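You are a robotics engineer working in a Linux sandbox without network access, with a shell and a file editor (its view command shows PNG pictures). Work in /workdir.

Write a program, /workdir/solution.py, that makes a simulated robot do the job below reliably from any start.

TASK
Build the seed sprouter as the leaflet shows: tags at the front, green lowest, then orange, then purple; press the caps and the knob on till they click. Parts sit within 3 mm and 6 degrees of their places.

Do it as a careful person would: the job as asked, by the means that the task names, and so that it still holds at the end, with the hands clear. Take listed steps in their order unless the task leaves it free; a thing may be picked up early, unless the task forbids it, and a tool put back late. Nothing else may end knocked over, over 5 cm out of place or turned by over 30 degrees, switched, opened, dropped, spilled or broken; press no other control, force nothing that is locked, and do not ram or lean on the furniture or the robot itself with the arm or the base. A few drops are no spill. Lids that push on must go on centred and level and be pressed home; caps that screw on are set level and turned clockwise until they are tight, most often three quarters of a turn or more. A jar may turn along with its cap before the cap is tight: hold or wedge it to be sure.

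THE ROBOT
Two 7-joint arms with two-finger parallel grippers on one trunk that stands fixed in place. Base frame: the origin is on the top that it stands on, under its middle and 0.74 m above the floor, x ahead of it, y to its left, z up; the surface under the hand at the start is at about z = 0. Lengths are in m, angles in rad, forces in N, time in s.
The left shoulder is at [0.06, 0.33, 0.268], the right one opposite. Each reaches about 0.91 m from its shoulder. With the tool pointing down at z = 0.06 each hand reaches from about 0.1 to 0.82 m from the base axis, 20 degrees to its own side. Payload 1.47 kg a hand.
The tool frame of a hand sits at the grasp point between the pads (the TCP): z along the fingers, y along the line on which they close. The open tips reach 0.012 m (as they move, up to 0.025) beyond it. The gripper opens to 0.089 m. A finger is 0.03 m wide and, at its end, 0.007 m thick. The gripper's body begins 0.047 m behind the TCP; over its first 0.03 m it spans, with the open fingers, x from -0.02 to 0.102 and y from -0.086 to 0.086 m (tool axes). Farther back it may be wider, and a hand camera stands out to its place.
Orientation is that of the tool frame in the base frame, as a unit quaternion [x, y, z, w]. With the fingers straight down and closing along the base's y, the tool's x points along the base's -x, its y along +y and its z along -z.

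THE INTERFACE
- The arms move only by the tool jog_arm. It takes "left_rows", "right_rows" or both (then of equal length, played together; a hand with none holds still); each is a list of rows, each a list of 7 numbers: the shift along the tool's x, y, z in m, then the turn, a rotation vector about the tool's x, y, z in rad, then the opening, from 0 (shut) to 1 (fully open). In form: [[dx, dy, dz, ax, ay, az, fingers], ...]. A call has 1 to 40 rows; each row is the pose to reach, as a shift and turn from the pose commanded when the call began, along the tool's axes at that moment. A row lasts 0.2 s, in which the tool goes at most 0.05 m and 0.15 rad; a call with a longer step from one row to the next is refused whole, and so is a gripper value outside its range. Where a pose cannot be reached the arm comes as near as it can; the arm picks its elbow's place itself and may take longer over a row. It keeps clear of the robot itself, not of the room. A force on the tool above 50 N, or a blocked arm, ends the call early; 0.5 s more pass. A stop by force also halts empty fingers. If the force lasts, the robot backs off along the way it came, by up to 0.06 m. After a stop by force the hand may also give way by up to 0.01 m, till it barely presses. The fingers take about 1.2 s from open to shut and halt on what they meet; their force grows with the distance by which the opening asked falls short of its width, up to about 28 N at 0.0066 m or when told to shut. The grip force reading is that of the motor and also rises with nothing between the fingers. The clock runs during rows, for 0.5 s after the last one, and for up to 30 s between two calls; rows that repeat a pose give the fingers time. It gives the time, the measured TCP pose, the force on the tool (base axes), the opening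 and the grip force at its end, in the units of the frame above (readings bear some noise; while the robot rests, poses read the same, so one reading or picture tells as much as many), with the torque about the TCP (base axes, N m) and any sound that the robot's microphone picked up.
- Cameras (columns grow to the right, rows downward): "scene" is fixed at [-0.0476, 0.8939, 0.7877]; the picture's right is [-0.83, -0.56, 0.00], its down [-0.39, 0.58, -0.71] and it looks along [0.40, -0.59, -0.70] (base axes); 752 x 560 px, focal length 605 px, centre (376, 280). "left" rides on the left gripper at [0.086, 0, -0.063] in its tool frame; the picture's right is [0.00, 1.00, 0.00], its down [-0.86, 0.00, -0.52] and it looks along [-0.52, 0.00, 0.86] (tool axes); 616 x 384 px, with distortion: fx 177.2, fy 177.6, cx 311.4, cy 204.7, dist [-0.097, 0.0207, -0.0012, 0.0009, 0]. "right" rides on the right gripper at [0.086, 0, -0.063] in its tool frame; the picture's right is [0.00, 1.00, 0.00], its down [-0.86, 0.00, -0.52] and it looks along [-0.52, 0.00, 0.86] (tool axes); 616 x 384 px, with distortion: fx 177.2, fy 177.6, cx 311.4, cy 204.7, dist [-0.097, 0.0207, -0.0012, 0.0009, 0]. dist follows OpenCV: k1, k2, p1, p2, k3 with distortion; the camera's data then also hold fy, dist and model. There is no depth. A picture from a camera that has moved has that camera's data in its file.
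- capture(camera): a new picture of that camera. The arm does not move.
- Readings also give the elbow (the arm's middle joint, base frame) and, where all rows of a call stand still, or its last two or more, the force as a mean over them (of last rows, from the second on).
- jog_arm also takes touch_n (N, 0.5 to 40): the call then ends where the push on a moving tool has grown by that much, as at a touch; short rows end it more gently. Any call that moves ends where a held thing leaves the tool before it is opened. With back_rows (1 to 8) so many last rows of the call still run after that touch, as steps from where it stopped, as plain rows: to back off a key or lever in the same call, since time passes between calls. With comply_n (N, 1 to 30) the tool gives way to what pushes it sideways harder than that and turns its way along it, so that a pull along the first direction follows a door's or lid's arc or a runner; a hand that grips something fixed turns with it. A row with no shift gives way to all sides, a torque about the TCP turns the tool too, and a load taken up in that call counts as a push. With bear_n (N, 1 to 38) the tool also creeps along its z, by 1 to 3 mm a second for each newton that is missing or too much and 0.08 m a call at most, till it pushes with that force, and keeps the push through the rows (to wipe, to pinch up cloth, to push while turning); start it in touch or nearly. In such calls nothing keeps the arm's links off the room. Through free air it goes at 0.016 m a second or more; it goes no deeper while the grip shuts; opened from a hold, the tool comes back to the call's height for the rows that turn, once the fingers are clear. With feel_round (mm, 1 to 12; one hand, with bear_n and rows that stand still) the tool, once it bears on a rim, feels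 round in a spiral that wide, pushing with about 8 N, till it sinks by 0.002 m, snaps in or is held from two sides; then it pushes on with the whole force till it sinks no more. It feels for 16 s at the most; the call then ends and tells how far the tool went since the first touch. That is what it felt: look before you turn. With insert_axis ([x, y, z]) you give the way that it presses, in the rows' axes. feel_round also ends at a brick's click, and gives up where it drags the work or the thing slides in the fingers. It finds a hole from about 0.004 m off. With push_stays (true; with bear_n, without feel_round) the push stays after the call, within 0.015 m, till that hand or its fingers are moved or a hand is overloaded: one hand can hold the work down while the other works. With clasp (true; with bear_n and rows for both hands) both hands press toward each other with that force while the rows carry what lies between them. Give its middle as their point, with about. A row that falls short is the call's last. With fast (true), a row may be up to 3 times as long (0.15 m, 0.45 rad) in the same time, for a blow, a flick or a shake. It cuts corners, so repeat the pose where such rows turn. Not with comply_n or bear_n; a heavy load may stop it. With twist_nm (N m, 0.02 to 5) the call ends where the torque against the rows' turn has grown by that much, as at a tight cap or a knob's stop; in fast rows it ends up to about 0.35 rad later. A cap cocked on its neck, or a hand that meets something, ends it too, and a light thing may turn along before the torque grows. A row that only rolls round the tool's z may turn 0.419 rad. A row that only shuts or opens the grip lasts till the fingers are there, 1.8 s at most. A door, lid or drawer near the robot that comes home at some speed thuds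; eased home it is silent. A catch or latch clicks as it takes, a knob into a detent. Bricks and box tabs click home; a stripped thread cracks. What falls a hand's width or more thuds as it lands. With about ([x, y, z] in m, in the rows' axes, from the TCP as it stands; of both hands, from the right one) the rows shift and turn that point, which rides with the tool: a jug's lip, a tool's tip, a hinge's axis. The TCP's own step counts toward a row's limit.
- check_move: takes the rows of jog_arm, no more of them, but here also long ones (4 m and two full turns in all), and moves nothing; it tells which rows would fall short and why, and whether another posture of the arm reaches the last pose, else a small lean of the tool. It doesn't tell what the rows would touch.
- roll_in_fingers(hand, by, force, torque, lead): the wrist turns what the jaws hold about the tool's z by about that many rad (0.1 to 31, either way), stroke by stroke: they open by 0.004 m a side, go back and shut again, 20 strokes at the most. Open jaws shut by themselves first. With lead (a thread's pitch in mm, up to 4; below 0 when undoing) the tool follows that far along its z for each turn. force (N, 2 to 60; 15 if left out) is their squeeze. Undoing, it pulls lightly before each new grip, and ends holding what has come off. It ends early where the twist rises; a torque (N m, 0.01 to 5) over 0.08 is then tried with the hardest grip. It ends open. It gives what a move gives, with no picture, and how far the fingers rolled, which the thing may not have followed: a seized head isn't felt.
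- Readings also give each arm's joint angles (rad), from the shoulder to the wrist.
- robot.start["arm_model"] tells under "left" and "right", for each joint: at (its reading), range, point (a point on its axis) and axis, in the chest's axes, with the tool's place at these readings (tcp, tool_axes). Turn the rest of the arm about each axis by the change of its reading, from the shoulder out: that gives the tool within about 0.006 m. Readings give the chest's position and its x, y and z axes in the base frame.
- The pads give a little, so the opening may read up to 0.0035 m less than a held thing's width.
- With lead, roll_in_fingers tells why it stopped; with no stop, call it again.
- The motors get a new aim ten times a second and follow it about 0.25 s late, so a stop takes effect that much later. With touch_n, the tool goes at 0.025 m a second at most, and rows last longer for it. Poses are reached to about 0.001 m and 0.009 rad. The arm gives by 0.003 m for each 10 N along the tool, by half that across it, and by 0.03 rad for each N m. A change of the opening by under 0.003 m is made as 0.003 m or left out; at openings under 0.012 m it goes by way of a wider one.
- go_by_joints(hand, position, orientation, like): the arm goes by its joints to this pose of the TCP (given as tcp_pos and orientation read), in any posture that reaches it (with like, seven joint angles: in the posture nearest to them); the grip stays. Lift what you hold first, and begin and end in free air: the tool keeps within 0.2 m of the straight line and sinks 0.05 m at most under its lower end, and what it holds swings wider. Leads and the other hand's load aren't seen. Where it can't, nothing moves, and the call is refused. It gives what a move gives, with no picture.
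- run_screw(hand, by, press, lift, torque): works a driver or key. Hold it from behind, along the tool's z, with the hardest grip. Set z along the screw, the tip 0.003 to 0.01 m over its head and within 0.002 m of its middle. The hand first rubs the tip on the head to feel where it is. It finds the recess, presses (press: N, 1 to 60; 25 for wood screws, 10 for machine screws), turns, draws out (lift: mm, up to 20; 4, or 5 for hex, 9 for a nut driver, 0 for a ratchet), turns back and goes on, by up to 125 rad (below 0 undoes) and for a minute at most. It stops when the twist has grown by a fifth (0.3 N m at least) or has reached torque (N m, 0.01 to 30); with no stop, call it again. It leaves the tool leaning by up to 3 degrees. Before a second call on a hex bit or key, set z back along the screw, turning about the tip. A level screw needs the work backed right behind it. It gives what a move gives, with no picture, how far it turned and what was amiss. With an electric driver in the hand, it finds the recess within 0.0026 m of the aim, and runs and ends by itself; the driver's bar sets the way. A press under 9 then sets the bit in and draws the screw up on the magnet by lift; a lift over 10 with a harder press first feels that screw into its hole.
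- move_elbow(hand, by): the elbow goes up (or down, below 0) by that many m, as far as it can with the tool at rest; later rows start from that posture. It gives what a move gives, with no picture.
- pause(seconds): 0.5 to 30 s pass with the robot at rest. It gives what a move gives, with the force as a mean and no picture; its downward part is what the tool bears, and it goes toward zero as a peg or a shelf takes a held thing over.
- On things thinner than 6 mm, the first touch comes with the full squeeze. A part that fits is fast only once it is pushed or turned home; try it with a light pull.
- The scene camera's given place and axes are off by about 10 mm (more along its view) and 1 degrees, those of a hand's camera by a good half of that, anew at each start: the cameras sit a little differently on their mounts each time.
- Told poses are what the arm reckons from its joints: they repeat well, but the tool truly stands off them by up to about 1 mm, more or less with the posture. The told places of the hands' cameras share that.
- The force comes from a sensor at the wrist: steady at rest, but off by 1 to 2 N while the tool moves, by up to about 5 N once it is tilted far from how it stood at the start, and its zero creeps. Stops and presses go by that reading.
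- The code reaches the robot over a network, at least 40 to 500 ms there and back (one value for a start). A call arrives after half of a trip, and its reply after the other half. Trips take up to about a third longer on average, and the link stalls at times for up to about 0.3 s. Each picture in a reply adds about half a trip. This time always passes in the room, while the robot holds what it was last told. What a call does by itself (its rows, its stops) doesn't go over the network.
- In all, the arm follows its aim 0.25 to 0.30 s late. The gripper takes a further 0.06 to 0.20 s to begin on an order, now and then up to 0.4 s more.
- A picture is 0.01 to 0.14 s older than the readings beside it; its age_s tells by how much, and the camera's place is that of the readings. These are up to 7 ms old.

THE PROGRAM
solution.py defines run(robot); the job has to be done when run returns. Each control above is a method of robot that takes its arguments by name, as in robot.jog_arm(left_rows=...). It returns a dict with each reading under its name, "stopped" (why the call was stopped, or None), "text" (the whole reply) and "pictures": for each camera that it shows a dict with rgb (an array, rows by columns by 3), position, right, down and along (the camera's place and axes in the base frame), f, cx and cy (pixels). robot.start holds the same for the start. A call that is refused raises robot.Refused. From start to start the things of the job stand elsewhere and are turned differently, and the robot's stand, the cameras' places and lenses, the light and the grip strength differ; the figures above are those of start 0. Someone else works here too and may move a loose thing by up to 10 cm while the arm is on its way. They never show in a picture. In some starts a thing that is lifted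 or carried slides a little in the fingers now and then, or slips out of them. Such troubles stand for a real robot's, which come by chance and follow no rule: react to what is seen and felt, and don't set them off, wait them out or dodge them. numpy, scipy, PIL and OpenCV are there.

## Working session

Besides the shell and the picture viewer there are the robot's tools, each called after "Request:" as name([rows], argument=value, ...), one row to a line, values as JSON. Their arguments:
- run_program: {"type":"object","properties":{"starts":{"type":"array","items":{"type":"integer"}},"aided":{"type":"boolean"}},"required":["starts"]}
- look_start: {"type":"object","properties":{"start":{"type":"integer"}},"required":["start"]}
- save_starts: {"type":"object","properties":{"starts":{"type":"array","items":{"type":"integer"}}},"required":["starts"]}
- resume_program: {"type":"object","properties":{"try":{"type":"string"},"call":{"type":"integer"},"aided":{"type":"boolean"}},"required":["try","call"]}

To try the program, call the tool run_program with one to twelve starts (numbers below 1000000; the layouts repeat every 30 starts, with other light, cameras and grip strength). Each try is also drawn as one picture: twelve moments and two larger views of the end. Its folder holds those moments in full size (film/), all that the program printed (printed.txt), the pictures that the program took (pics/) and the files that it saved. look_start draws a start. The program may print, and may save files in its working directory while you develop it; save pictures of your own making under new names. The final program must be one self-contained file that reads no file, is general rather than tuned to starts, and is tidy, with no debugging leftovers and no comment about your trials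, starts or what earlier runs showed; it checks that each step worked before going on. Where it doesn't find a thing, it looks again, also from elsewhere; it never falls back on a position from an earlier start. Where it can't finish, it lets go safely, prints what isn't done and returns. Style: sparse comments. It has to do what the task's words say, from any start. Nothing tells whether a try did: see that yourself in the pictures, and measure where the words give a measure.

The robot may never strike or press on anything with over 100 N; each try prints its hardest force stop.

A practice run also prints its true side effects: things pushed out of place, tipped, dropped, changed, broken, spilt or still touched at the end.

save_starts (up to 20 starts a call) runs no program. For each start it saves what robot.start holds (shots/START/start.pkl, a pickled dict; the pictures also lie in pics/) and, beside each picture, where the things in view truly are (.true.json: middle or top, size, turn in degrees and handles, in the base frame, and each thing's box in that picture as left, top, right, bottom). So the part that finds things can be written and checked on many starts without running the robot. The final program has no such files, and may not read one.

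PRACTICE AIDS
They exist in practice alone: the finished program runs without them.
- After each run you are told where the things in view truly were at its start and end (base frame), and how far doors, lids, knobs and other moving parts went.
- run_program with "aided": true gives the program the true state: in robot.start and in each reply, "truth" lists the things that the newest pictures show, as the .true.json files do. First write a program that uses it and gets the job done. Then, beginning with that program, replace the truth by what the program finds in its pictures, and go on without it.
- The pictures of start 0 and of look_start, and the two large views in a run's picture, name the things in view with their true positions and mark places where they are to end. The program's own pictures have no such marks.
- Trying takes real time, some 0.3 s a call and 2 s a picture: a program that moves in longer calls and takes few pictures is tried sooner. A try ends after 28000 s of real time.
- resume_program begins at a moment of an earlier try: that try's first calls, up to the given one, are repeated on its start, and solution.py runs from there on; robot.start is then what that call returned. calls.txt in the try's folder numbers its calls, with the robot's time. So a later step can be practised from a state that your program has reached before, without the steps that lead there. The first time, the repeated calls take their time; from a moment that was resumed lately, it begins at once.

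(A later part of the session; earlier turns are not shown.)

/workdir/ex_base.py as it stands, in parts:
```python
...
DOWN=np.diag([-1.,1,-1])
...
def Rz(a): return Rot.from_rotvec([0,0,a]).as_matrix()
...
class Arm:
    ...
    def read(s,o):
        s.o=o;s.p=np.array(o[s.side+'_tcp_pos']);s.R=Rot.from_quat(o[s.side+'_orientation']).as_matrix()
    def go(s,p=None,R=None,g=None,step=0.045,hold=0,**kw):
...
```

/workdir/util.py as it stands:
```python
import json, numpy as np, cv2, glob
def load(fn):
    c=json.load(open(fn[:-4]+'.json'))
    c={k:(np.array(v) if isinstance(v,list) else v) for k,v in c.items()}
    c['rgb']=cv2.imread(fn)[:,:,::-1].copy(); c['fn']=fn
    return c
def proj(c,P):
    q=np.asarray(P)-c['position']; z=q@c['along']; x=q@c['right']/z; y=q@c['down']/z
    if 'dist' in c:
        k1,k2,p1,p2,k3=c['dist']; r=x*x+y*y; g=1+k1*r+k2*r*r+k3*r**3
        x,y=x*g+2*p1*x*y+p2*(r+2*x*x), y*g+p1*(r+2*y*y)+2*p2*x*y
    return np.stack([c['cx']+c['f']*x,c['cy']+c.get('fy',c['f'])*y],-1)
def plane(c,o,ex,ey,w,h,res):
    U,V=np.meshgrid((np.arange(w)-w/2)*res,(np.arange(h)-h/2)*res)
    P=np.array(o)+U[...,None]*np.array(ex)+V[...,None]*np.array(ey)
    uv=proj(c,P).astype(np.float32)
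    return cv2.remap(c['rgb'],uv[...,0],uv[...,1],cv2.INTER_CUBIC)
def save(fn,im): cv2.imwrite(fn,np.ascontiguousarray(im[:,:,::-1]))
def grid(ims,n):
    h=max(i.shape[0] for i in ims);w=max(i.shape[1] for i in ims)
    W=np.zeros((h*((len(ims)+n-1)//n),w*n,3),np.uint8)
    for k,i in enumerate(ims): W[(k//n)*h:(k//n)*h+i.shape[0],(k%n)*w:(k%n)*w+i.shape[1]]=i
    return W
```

View /workdir/v/a.png

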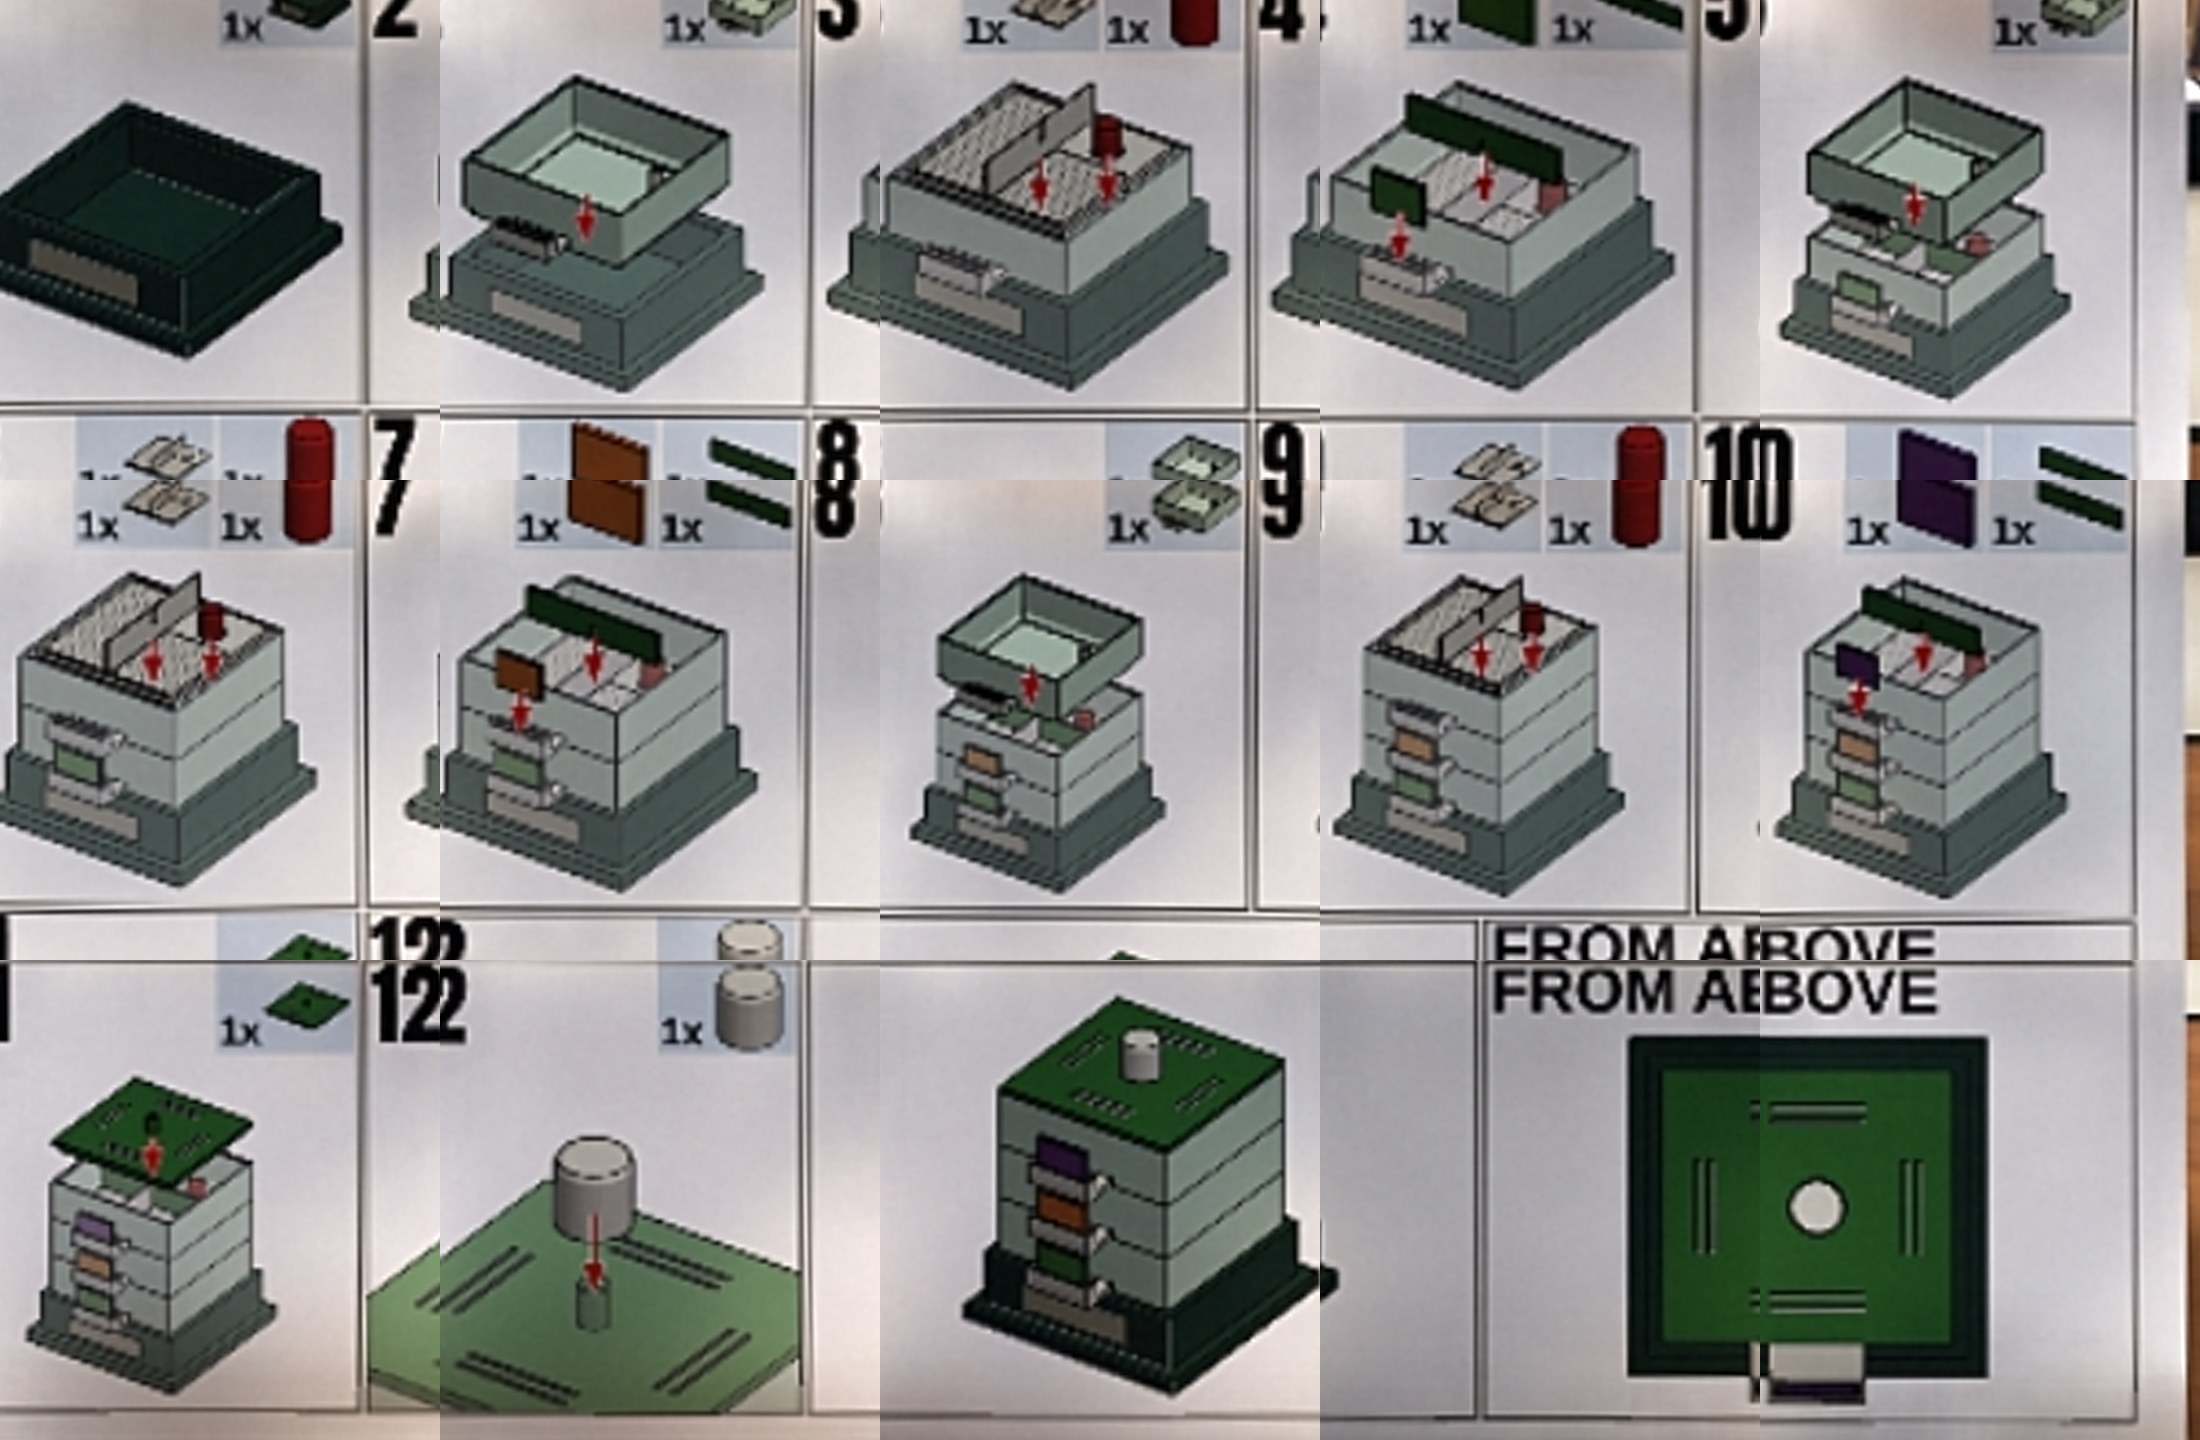

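```bash
cd /workdir
python3 -c "
import pickle, numpy as np
from scipy.spatial.transform import Rotation as Rot
np.set_printoptions(precision=4,suppress=True)
for s in (0,1,7):
  d=pickle.load(open(f'shots/{s}/start.pkl','rb'))
  for side in ('left','right'):
    m=d['arm_model'][side]
    R=np.eye(3);t=np.zeros(3);P=[];A=[]
    for a,p,q in zip(m['axis'],m['point'],m['at']):
        a=np.array(a);p=np.array(p)
        P.append(R@p+t);A.append(R@a)
        r=Rot.from_rotvec(-q*a/np.linalg.norm(a)).as_matrix()
        t=t+R@(p-r@p);R=R@r
    if s<1: print(side,np.c_[np.array(P),np.array(A)])
    print(R@m['tcp']+t,(R@np.array(m['tool_axes']).T).ravel(), np.array(A).sum(1).round())
for s in range(30):
  d=pickle.load(open(f'shots/{s}/start.pkl','rb'))
  print(s,*[np.round(d[k],2).tolist() for k in('left_tcp_pos','left_joint angles','right_tcp_pos','right_joint angles')])
"
```

```text
left [[ 0.06    0.33    0.      0.      0.     -1.    ]
 [ 0.06    0.33    0.     -0.0001  1.      0.    ]
 [ 0.06    0.33    0.293   0.0001 -0.     -0.9999]
 [ 0.1125  0.3299  0.293  -0.      1.     -0.    ]
 [ 0.035   0.33    0.6356  0.     -0.     -1.    ]
 [ 0.035   0.33    0.6356  0.      1.     -0.    ]
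 [-0.041   0.33    0.7326 -0.     -0.     -1.    ]]
[-0.041   0.33    0.8824] [-1.     -0.0001  0.      0.0001 -1.      0.      0.      0.      1.    ] [-1.  1. -1.  1. -1.  1. -1.]
right [[ 0.06   -0.33    0.      0.      0.      1.    ]
 [ 0.06   -0.33    0.     -0.      1.      0.    ]
 [ 0.06   -0.33    0.293   0.     -0.      1.    ]
 [ 0.1125 -0.33    0.293  -0.0001  1.      0.    ]
 [ 0.0349 -0.3301  0.6355  0.     -0.      1.    ]
 [ 0.0349 -0.3301  0.6355 -0.0001  1.      0.    ]
 [-0.0411 -0.3301  0.7325  0.0001 -0.0001  1.    ]]
[-0.041  -0.3301  0.8823] [-1.      0.0001  0.0001 -0.0001 -1.     -0.0001  0.0001 -0.0001  1.    ] [1. 1. 1. 1. 1. 1. 1.]
[-0.041   0.33    0.8823] [-1.      0.0002  0.0001 -0.0002 -1.      0.      0.0001  0.      1.    ] [-1.  1. -1.  1. -1.  1. -1.]
[-0.041  -0.33    0.8823] [-1.      0.      0.0001 -0.     -1.      0.      0.0001  0.      1.    ] [1. 1. 1. 1. 1. 1. 1.]
[-0.041   0.3301  0.8823] [-1.      0.     -0.0001 -0.     -1.      0.     -0.0001  0.      1.    ] [-1.  1. -1.  1. -1.  1. -1.]
[-0.0409 -0.3301  0.8823] [-1.      0.0002  0.     -0.0002 -1.     -0.0001  0.     -0.0001  1.    ] [1. 1. 1. 1. 1. 1. 1.]
0 [0.43, 0.51, 0.34] [-1.24, -0.31, 0.66, 1.98, 0.19, 1.42, 2.51] [0.46, 0.02, 0.28] [0.55, 0.19, 0.18, 1.66, -0.04, 1.29, -2.4]
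1 [0.34, 0.2, 0.35] [0.9, -0.61, -0.32, 2.2, -0.18, 1.53, -2.49] [0.36, -0.16, 0.34] [1.04, -0.5, -0.39, 2.17, -0.19, 1.45, -2.43]
2 [0.38, 0.27, 0.35] [1.43, -0.88, -0.75, 2.14, -0.56, 1.7, -2.33] [0.39, -0.06, 0.28] [0.66, -0.19, 0.02, 2.09, 0.0, 1.25, -2.46]
3 [0.38, 0.26, 0.31] [1.39, -0.86, -0.78, 2.23, -0.56, 1.59, -2.34] [0.39, -0.07, 0.3] [0.65, -0.21, 0.02, 2.06, 0.0, 1.29, -2.47]
4 [0.44, 0.14, 0.29] [0.7, -0.19, -0.22, 2.06, -0.04, 1.27, -2.65] [0.43, -0.18, 0.29] [1.43, -0.47, -0.87, 2.15, -0.36, 1.33, -2.43]
5 [0.41, 0.28, 0.26] [0.41, -0.41, -0.22, 2.33, -0.09, 1.22, -2.9] [0.45, -0.11, 0.26] [0.54, -0.09, -0.01, 2.04, -0.0, 1.18, -2.62]
6 [0.35, 0.3, 0.34] [1.21, -0.93, -0.66, 2.24, -0.52, 1.7, -2.43] [0.46, -0.03, 0.35] [0.51, 0.08, 0.14, 1.6, -0.01, 1.47, -2.5]
7 [0.38, 0.36, 0.33] [0.99, -0.79, -0.71, 2.2, -0.48, 1.6, -2.71] [0.5, -0.03, 0.33] [0.22, 0.19, 0.43, 1.53, -0.08, 1.44, -2.49]
8 [0.44, 0.33, 0.28] [0.82, -0.44, -0.69, 2.22, -0.29, 1.28, -2.88] [0.46, -0.04, 0.35] [0.5, 0.06, 0.14, 1.61, -0.01, 1.47, -2.51]
9 [0.34, 0.46, 0.27] [-0.9, -0.61, 0.37, 2.42, 0.22, 1.31, 2.49] [0.46, 0.01, 0.28] [0.51, 0.17, 0.21, 1.7, -0.04, 1.28, -2.42]
10 [0.41, 0.49, 0.25] [-1.11, -0.37, 0.6, 2.27, 0.22, 1.18, 2.52] [0.39, 0.06, 0.29] [0.79, 0.1, 0.09, 1.75, -0.01, 1.29, -2.26]
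11 [0.37, 0.52, 0.36] [-0.83, -0.38, 0.22, 2.04, 0.08, 1.48, 2.51] [0.39, 0.03, 0.28] [0.74, 0.04, 0.1, 1.84, -0.0, 1.26, -2.3]
12 [0.38, 0.09, 0.34] [0.66, -0.28, -0.02, 1.99, -0.01, 1.42, -2.5] [0.34, -0.19, 0.33] [1.08, -0.62, -0.44, 2.23, -0.25, 1.49, -2.41]
13 [0.36, 0.29, 0.36] [0.83, -0.69, -0.46, 2.19, -0.28, 1.58, -2.68] [0.46, -0.0, 0.27] [0.52, 0.14, 0.18, 1.76, -0.03, 1.24, -2.44]
14 [0.47, 0.46, 0.35] [-0.71, -0.18, 0.35, 1.87, 0.06, 1.43, 2.77] [0.46, -0.05, 0.35] [0.49, 0.04, 0.13, 1.65, -0.01, 1.45, -2.52]
15 [0.46, -0.01, 0.28] [0.52, 0.17, 0.19, 1.7, -0.03, 1.28, -2.42] [0.4, -0.47, 0.3] [-1.04, -0.44, 0.53, 2.21, 0.22, 1.33, 2.54]
16 [0.43, 0.31, 0.25] [-0.95, -0.55, 0.84, 2.3, 0.42, 1.25, 2.82] [0.52, -0.02, 0.34] [0.29, 0.28, 0.37, 1.4, -0.1, 1.48, -2.48]
17 [0.46, -0.03, 0.29] [0.69, 0.21, 0.05, 1.61, -0.01, 1.32, -2.4] [0.36, -0.53, 0.36] [-0.95, -0.42, 0.28, 2.06, 0.11, 1.48, 2.44]
18 [0.46, 0.0, 0.35] [0.44, 0.15, 0.27, 1.52, -0.04, 1.48, -2.43] [0.46, -0.44, 0.26] [-1.28, -0.32, 0.9, 2.15, 0.27, 1.21, 2.64]
19 [0.35, 0.3, 0.34] [0.61, -0.69, -0.35, 2.27, -0.22, 1.52, -2.79] [0.53, -0.08, 0.35] [-0.06, 0.22, 0.64, 1.48, -0.13, 1.49, -2.57]
20 [0.38, 0.09, 0.34] [0.83, -0.26, -0.16, 1.99, -0.04, 1.4, -2.46] [0.38, -0.27, 0.31] [1.26, -0.8, -0.74, 2.26, -0.5, 1.54, -2.42]
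21 [0.37, 0.28, 0.34] [1.39, -0.94, -0.73, 2.19, -0.58, 1.72, -2.33] [0.46, -0.06, 0.35] [0.52, 0.02, 0.09, 1.67, -0.0, 1.44, -2.54]
22 [0.43, 0.46, 0.25] [-0.84, -0.29, 0.46, 2.25, 0.14, 1.16, 2.68] [0.39, 0.06, 0.32] [0.79, 0.09, 0.08, 1.66, -0.01, 1.38, -2.27]
23 [0.38, 0.27, 0.35] [1.11, -0.69, -0.61, 2.16, -0.38, 1.58, -2.53] [0.46, -0.02, 0.28] [0.45, 0.09, 0.21, 1.79, -0.02, 1.26, -2.48]
24 [0.44, 0.41, 0.28] [-0.83, -0.34, 0.54, 2.17, 0.18, 1.27, 2.77] [0.38, -0.08, 0.3] [0.78, -0.25, -0.11, 2.09, -0.03, 1.3, -2.46]
25 [0.38, 0.27, 0.29] [1.14, -0.75, -0.69, 2.32, -0.45, 1.46, -2.49] [0.49, -0.04, 0.27] [0.22, 0.14, 0.4, 1.76, -0.06, 1.26, -2.52]
26 [0.42, 0.19, 0.28] [0.67, -0.32, -0.27, 2.2, -0.09, 1.26, -2.7] [0.43, -0.17, 0.3] [1.44, -0.43, -0.86, 2.09, -0.33, 1.35, -2.44]
27 [0.35, 0.18, 0.33] [0.92, -0.56, -0.32, 2.22, -0.18, 1.46, -2.48] [0.43, -0.18, 0.3] [1.43, -0.46, -0.86, 2.11, -0.35, 1.36, -2.44]
28 [0.42, 0.48, 0.31] [-0.52, -0.29, 0.12, 2.11, 0.04, 1.32, 2.72] [0.46, 0.02, 0.35] [0.6, 0.21, 0.14, 1.42, -0.03, 1.51, -2.4]
29 [0.42, 0.19, 0.26] [0.67, -0.3, -0.27, 2.24, -0.08, 1.19, -2.7] [0.42, -0.2, 0.25] [1.41, -0.52, -0.9, 2.27, -0.42, 1.24, -2.42]
```

```bash
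cd /workdir; cat >> ex_base.py <<'E'
SH={'left':np.array([.06,.33,.268]),'right':np.array([.06,-.33,.268])}
SG={'left':-1,'right':1}
LO=np.array([-3.054,-2.024,-3.054,-.052,-3.054,-1.658,-3.054]);HI=np.array([3.054,2.059,3.054,3.159,3.054,3.106,3.054])
def rz(a):
    c,s=np.cos(a),np.sin(a);z=0*c
    return np.stack([c,-s,z,s,c,z,z,z,z+1],-1).reshape(np.shape(a)+(3,3))
def ry(a):
    c,s=np.cos(a),np.sin(a);z=0*c
    return np.stack([c,z,s,z,z+1,z,-s,z,c],-1).reshape(np.shape(a)+(3,3))
def wrap(a): return (a+np.pi)%(2*np.pi)-np.pi
UP=np.array([.0525,0,.293]);FO=np.array([-.0775,0,.3425]);HA=np.array([-.076,0,.2468])
def ik_all(side,p,R):
    q7=np.linspace(-3.05,3.05,245)
    R6=R@np.diag([-1.,-1,1])@rz(-q7)
    W=p-R6@HA;v=np.einsum('nji,nj->ni',R6,SH[side]-W)
    a,b=np.linalg.norm(UP),np.linalg.norm(FO)
    with np.errstate(invalid='ignore'):
        q4=np.arccos(((v*v).sum(1)-a*a-b*b)/(2*a*b))+np.arctan2(UP[0],UP[2])-np.arctan2(FO[0],FO[2])
        u=-FO-ry(-q4)@UP
        out=[]
        for sg in(1,-1):
            q6=np.arctan2(-v[:,0],v[:,2])+sg*np.arccos(u[:,2]/np.hypot(v[:,0],v[:,2]))
            w=np.einsum('nij,nj->ni',ry(q6),v)
            q5=np.arctan2(0,u[:,0])-np.arctan2(w[:,1],w[:,0])
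            R3=R6@ry(-q6)@rz(-q5)@ry(-q4)
            for t in(1,-1):
                q2=t*np.arccos(R3[:,2,2]);q1=np.arctan2(t*R3[:,1,2],t*R3[:,0,2]);q3=np.arctan2(t*R3[:,2,1],-t*R3[:,2,0])
                out.append(np.c_[q1,q2,q3,q4,wrap(q5),wrap(q6),q7])
    Q=np.vstack(out);Q[:,::2]*=SG[side]
    return Q[((Q>LO)&(Q<HI)).all(1)]
def ik(side,p,R):
    Q=ik_all(side,np.array(p),R)
    if not len(Q): return None
    return Q[np.argmin(Q[:,2]**2+Q[:,4]**2+10*np.maximum(abs(Q[:,6])-2.8,0))]
def joints(A,p,R):
    q=ik(A.side,p,R)
    if q is None: print('no ik',p);return False
    t=time.time()
    try: o=A.r.go_by_joints(hand=A.side,position=[float(x) for x in p],orientation=Rot.from_matrix(R).as_quat().tolist(),like=q.tolist())
    except A.r.Refused as e: print('refused',p,np.round(q,2),e);return False
    A.read(o)
    print(A.side,'J err',np.round((A.p-p)*1000,1),np.round(Rot.from_matrix(A.R@R.T).as_rotvec(),4),o['stopped'],'F',o[A.side+'_wrist_force'],'q',np.round(q,2),np.round(o[A.side+'_joint angles']-q,2),'t',o['clock'],round(time.time()-t,1))
    return True
E
cat ex_base.py > solution.py; cat >> solution.py <<'E'
def run(robot):
    L=Arm(robot,'left');Rr=Arm(robot,'right')
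    joints(Rr,[0.2,-0.65,0.35],Rz(2)@DOWN)
    def around(A,c,z,yaws,back=0.03):
        for y in yaws:
            R=Rz(np.radians(y))@DOWN
            p=np.array([c[0],c[1],z])-R@[back,0,0]
            A.go([*A.p[:2],0.2])
            if joints(A,np.array([*p[:2],0.2]),R):
                A.go(p,R,hold=1);robot.capture(camera=A.side)
    around(L,[0.296,0.258],0.07,[83,173,-97,-20,128])
    around(L,[0.393,0.078],0.08,[20,90,-90])
    around(L,[0.26,0.07],0.045,[12,102,192,282])
    around(L,[0.656,0.403],0.05,[31,121,211])
    L.go([*L.p[:2],0.3]);joints(L,[0.2,0.65,0.35],Rz(-2)@DOWN)
    around(Rr,[0.342,-0.078],0.065,[-107,-17,73,163])
    around(Rr,[0.37,-0.32],0.055,[-56,34,124,214])
    Rr.go([*Rr.p[:2],0.2])
    for g in(0.6,0.3,0.17,0):
        Rr.go(g=g);robot.capture(camera='right')
    robot.capture(camera='scene')
E
```

```text
(no output)
```

Request:
run_program(starts=[1])

```text
start 1: the program ran to its end; ended at 179 s after 105 calls; force stops 0; side effects: none; picture: runs/005_start1/film.png
truly, at the start (base frame, m): sprouter basin middle [0.393, 0.078, 0.023], turned -90.0 degrees; sprouting tray middle [0.296, 0.258, 0.021], turned 173.0 degrees; seed sieve middle [0.342, -0.078, 0.014], turned -107.0 degrees; sieve divider middle [0.359, -0.372, 0.017], turned -56.0 degrees; mung tag middle [0.378, -0.256, 0.019], turned -56.0 degrees; sprouting tray middle [0.475, 0.246, 0.021], turned -100.0 degrees; seed sieve middle [0.585, -0.251, 0.014], turned 115.0 degrees; sieve divider middle [0.393, -0.35, 0.017], turned -56.0 degrees; lentil tag middle [0.311, -0.3, 0.019], turned -56.0 degrees; seed sieve middle [0.499, -0.085, 0.014], turned -87.0 degrees; sieve divider middle [0.426, -0.328, 0.017], turned -56.0 degrees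; radish tag middle [0.344, -0.278, 0.019], turned -56.0 degrees; sprouting tray middle [0.203, 0.432, 0.021], turned -94.0 degrees; sprouter lid middle [0.656, 0.403, 0.013], turned 121.0 degrees; siphon cap middle [0.121, -0.104, 0.008], turned -148.0 degrees; siphon cap middle [0.271, 0.044, 0.008], turned 102.0 degrees
truly, at the end (base frame, m): sprouter basin middle [0.393, 0.078, 0.023], turned -90.0 degrees; sprouting tray middle [0.296, 0.258, 0.021], turned 173.0 degrees; seed sieve middle [0.342, -0.078, 0.014], turned -107.0 degrees; sieve divider middle [0.359, -0.372, 0.017], turned -56.0 degrees; mung tag middle [0.378, -0.256, 0.019], turned -56.0 degrees; sprouting tray middle [0.475, 0.246, 0.021], turned -100.0 degrees; seed sieve middle [0.585, -0.251, 0.014], turned 115.0 degrees; sieve divider middle [0.393, -0.35, 0.017], turned -56.0 degrees; lentil tag middle [0.311, -0.3, 0.019], turned -56.0 degrees; seed sieve middle [0.499, -0.085, 0.014], turned -87.0 degrees; sieve divider middle [0.426, -0.328, 0.017], turned -56.0 degrees; radish tag middle [0.344, -0.278, 0.019], turned -56.0 degrees; sprouting tray middle [0.203, 0.432, 0.021], turned -94.0 degrees; sprouter lid middle [0.656, 0.403, 0.013], turned 121.0 degrees; siphon cap middle [0.121, -0.104, 0.008], turned -148.0 degrees; siphon cap middle [0.271, 0.044, 0.008], turned 102.0 degrees
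1.011, 1.091] t 140.3 []
right J err [-0.3 -0.2 -0.3] [ 0.0018 -0.0009  0.0036] None F [0.1, 0.3, -0.2] q [-0.02 -0.46 -0.02  2.56 -0.01  1.04 -2.2 ] [-0.01 -0.    0.01  0.    0.01 -0.   -0.01] t 145.0 3.4
right err [-0.2  0.2  0.1] [-0.0008  0.0027 -0.0036] None F [0.1, 0.1, 0.1] w 0.0888 q [-0.017, -0.113, -0.028, 2.754, -0.01, 0.504, -2.197] t 146.7 []
right err [ 0.  -0.1 -0.1] [-0.0001 -0.0045  0.0027] None F [0.1, 0.2, -0.2] w 0.0888 q [-0.038, -0.464, -0.005, 2.566, -0.003, 1.038, -2.203] t 148.6 []
right J err [-0.5 -0.2 -0.3] [-0.0019 -0.0006  0.0014] None F [0.4, 0.1, 0.0] q [ 0.07 -0.43  0.01  2.54  0.    1.03  2.62] [-0.03 -0.    0.03  0.    0.01 -0.   -0.01] t 154.9 5.0
right err [0.  0.1 0.3] [-0.0006  0.0019  0.0014] None F [0.4, 0.1, -0.1] w 0.0888 q [0.017, -0.087, 0.066, 2.724, 0.009, 0.504, 2.62] t 156.7 []
right err [-0.1  0.4  0.3] [-0.0007 -0.0044  0.    ] None F [0.1, -0.1, 0.0] w 0.0888 q [0.042, -0.429, 0.038, 2.539, 0.017, 1.03, 2.613] t 158.6 []
right J err [-0.2  0.3  0.1] [-0.0009 -0.0018  0.0009] None F [0.4, 0.0, -0.2] q [ 0.13 -0.59 -0.01  2.65 -0.    1.08  1.1 ] [-0.01 -0.    0.01  0.    0.01 -0.   -0.01] t 161.2 1.9
right err [-0.5  0.1  0. ] [-0.0018  0.0009  0.0009] None F [0.1, 0.4, 0.3] w 0.0888 q [0.103, -0.22, 0.017, 2.862, 0.007, 0.503, 1.091] t 163.0 []
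right err [-0.1 -0.6  0. ] [ 0.0018 -0.0009  0.    ] None F [0.2, -0.2, 0.3] w 0.0888 q [0.094, -0.592, 0.021, 2.656, 0.014, 1.077, 1.082] t 164.8 []
right J err [-0.3 -0.4  0. ] [ 0.0025 -0.0013  0.0014] None F [0.3, 0.1, 0.2] q [-0.04 -0.63  0.01  2.68  0.01  1.09 -0.62] [ 0.01 -0.   -0.01  0.   -0.    0.    0.  ] t 167.7 2.2
right err [-0.5 -0.   0.3] [-0.0025  0.0013  0.0014] None F [0.1, 0.2, 0.0] w 0.0888 q [-0.024, -0.258, 0.002, 2.896, -0.003, 0.506, -0.614] t 169.4 []
right err [ 0.6  0.  -0.3] [-0.0013 -0.0025  0.    ] None F [0.3, 0.1, 0.3] w 0.0888 q [-0.019, -0.632, -0.003, 2.683, -0.005, 1.089, -0.614] t 171.3 []
right err [ 0.   0.1 -0.2] [ 0.0013  0.0025 -0.    ] None F [0.3, 0.2, -0.1] w 0.0528 q [-0.019, -0.63, -0.003, 2.681, -0.005, 1.091, -0.614] t 172.9 []
right err [0. 0. 0.] [0. 0. 0.] None F [0.3, 0.1, 0.0] w 0.0268 q [-0.019, -0.63, -0.003, 2.681, -0.005, 1.091, -0.614] t 174.7 []
right err [0. 0. 0.] [0. 0. 0.] None F [0.2, 0.1, 0.0] w 0.0148 q [-0.019, -0.63, -0.003, 2.681, -0.005, 1.091, -0.614] t 176.4 []
right err [ 0.   0.  -0.1] [0. 0. 0.] None F [0.1, 0.1, 0.1] w 0.0 q [-0.019, -0.63, -0.003, 2.681, -0.005, 1.091, -0.614] t 178.0 []
```

```bash
cd /workdir; grep -E "refused|no ik" runs/005_start1/printed.txt; python3 -c "
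from util import *
fs=sorted(glob.glob('runs/005_start1/pics/*_[lr]*.png'))[2:]
print(len(fs),[f[-13:] for f in fs])
ims=[cv2.resize(load(f)['rgb'][0:330,110:510],None,fx=1.8,fy=1.8,interpolation=cv2.INTER_CUBIC) for f in fs]
save('v/a.png',grid(ims[:6],3));save('v/b.png',grid(ims[8:14],3));save('v/c.png',grid(ims[15:21],3));save('v/d.png',grid(ims[21:],3))
"
```

```text
27 ['/006_left.png', '/011_left.png', '/016_left.png', '/021_left.png', '/027_left.png', '/032_left.png', '/037_left.png', '/042_left.png', '/047_left.png', '/052_left.png', '/057_left.png', '/062_left.png', '/067_left.png', '/072_left.png', '/077_left.png', '085_right.png', '089_right.png', '095_right.png', '099_right.png', '104_right.png', '110_right.png', '114_right.png', '119_right.png', '122_right.png', '124_right.png', '126_right.png', '129_right.png']
```

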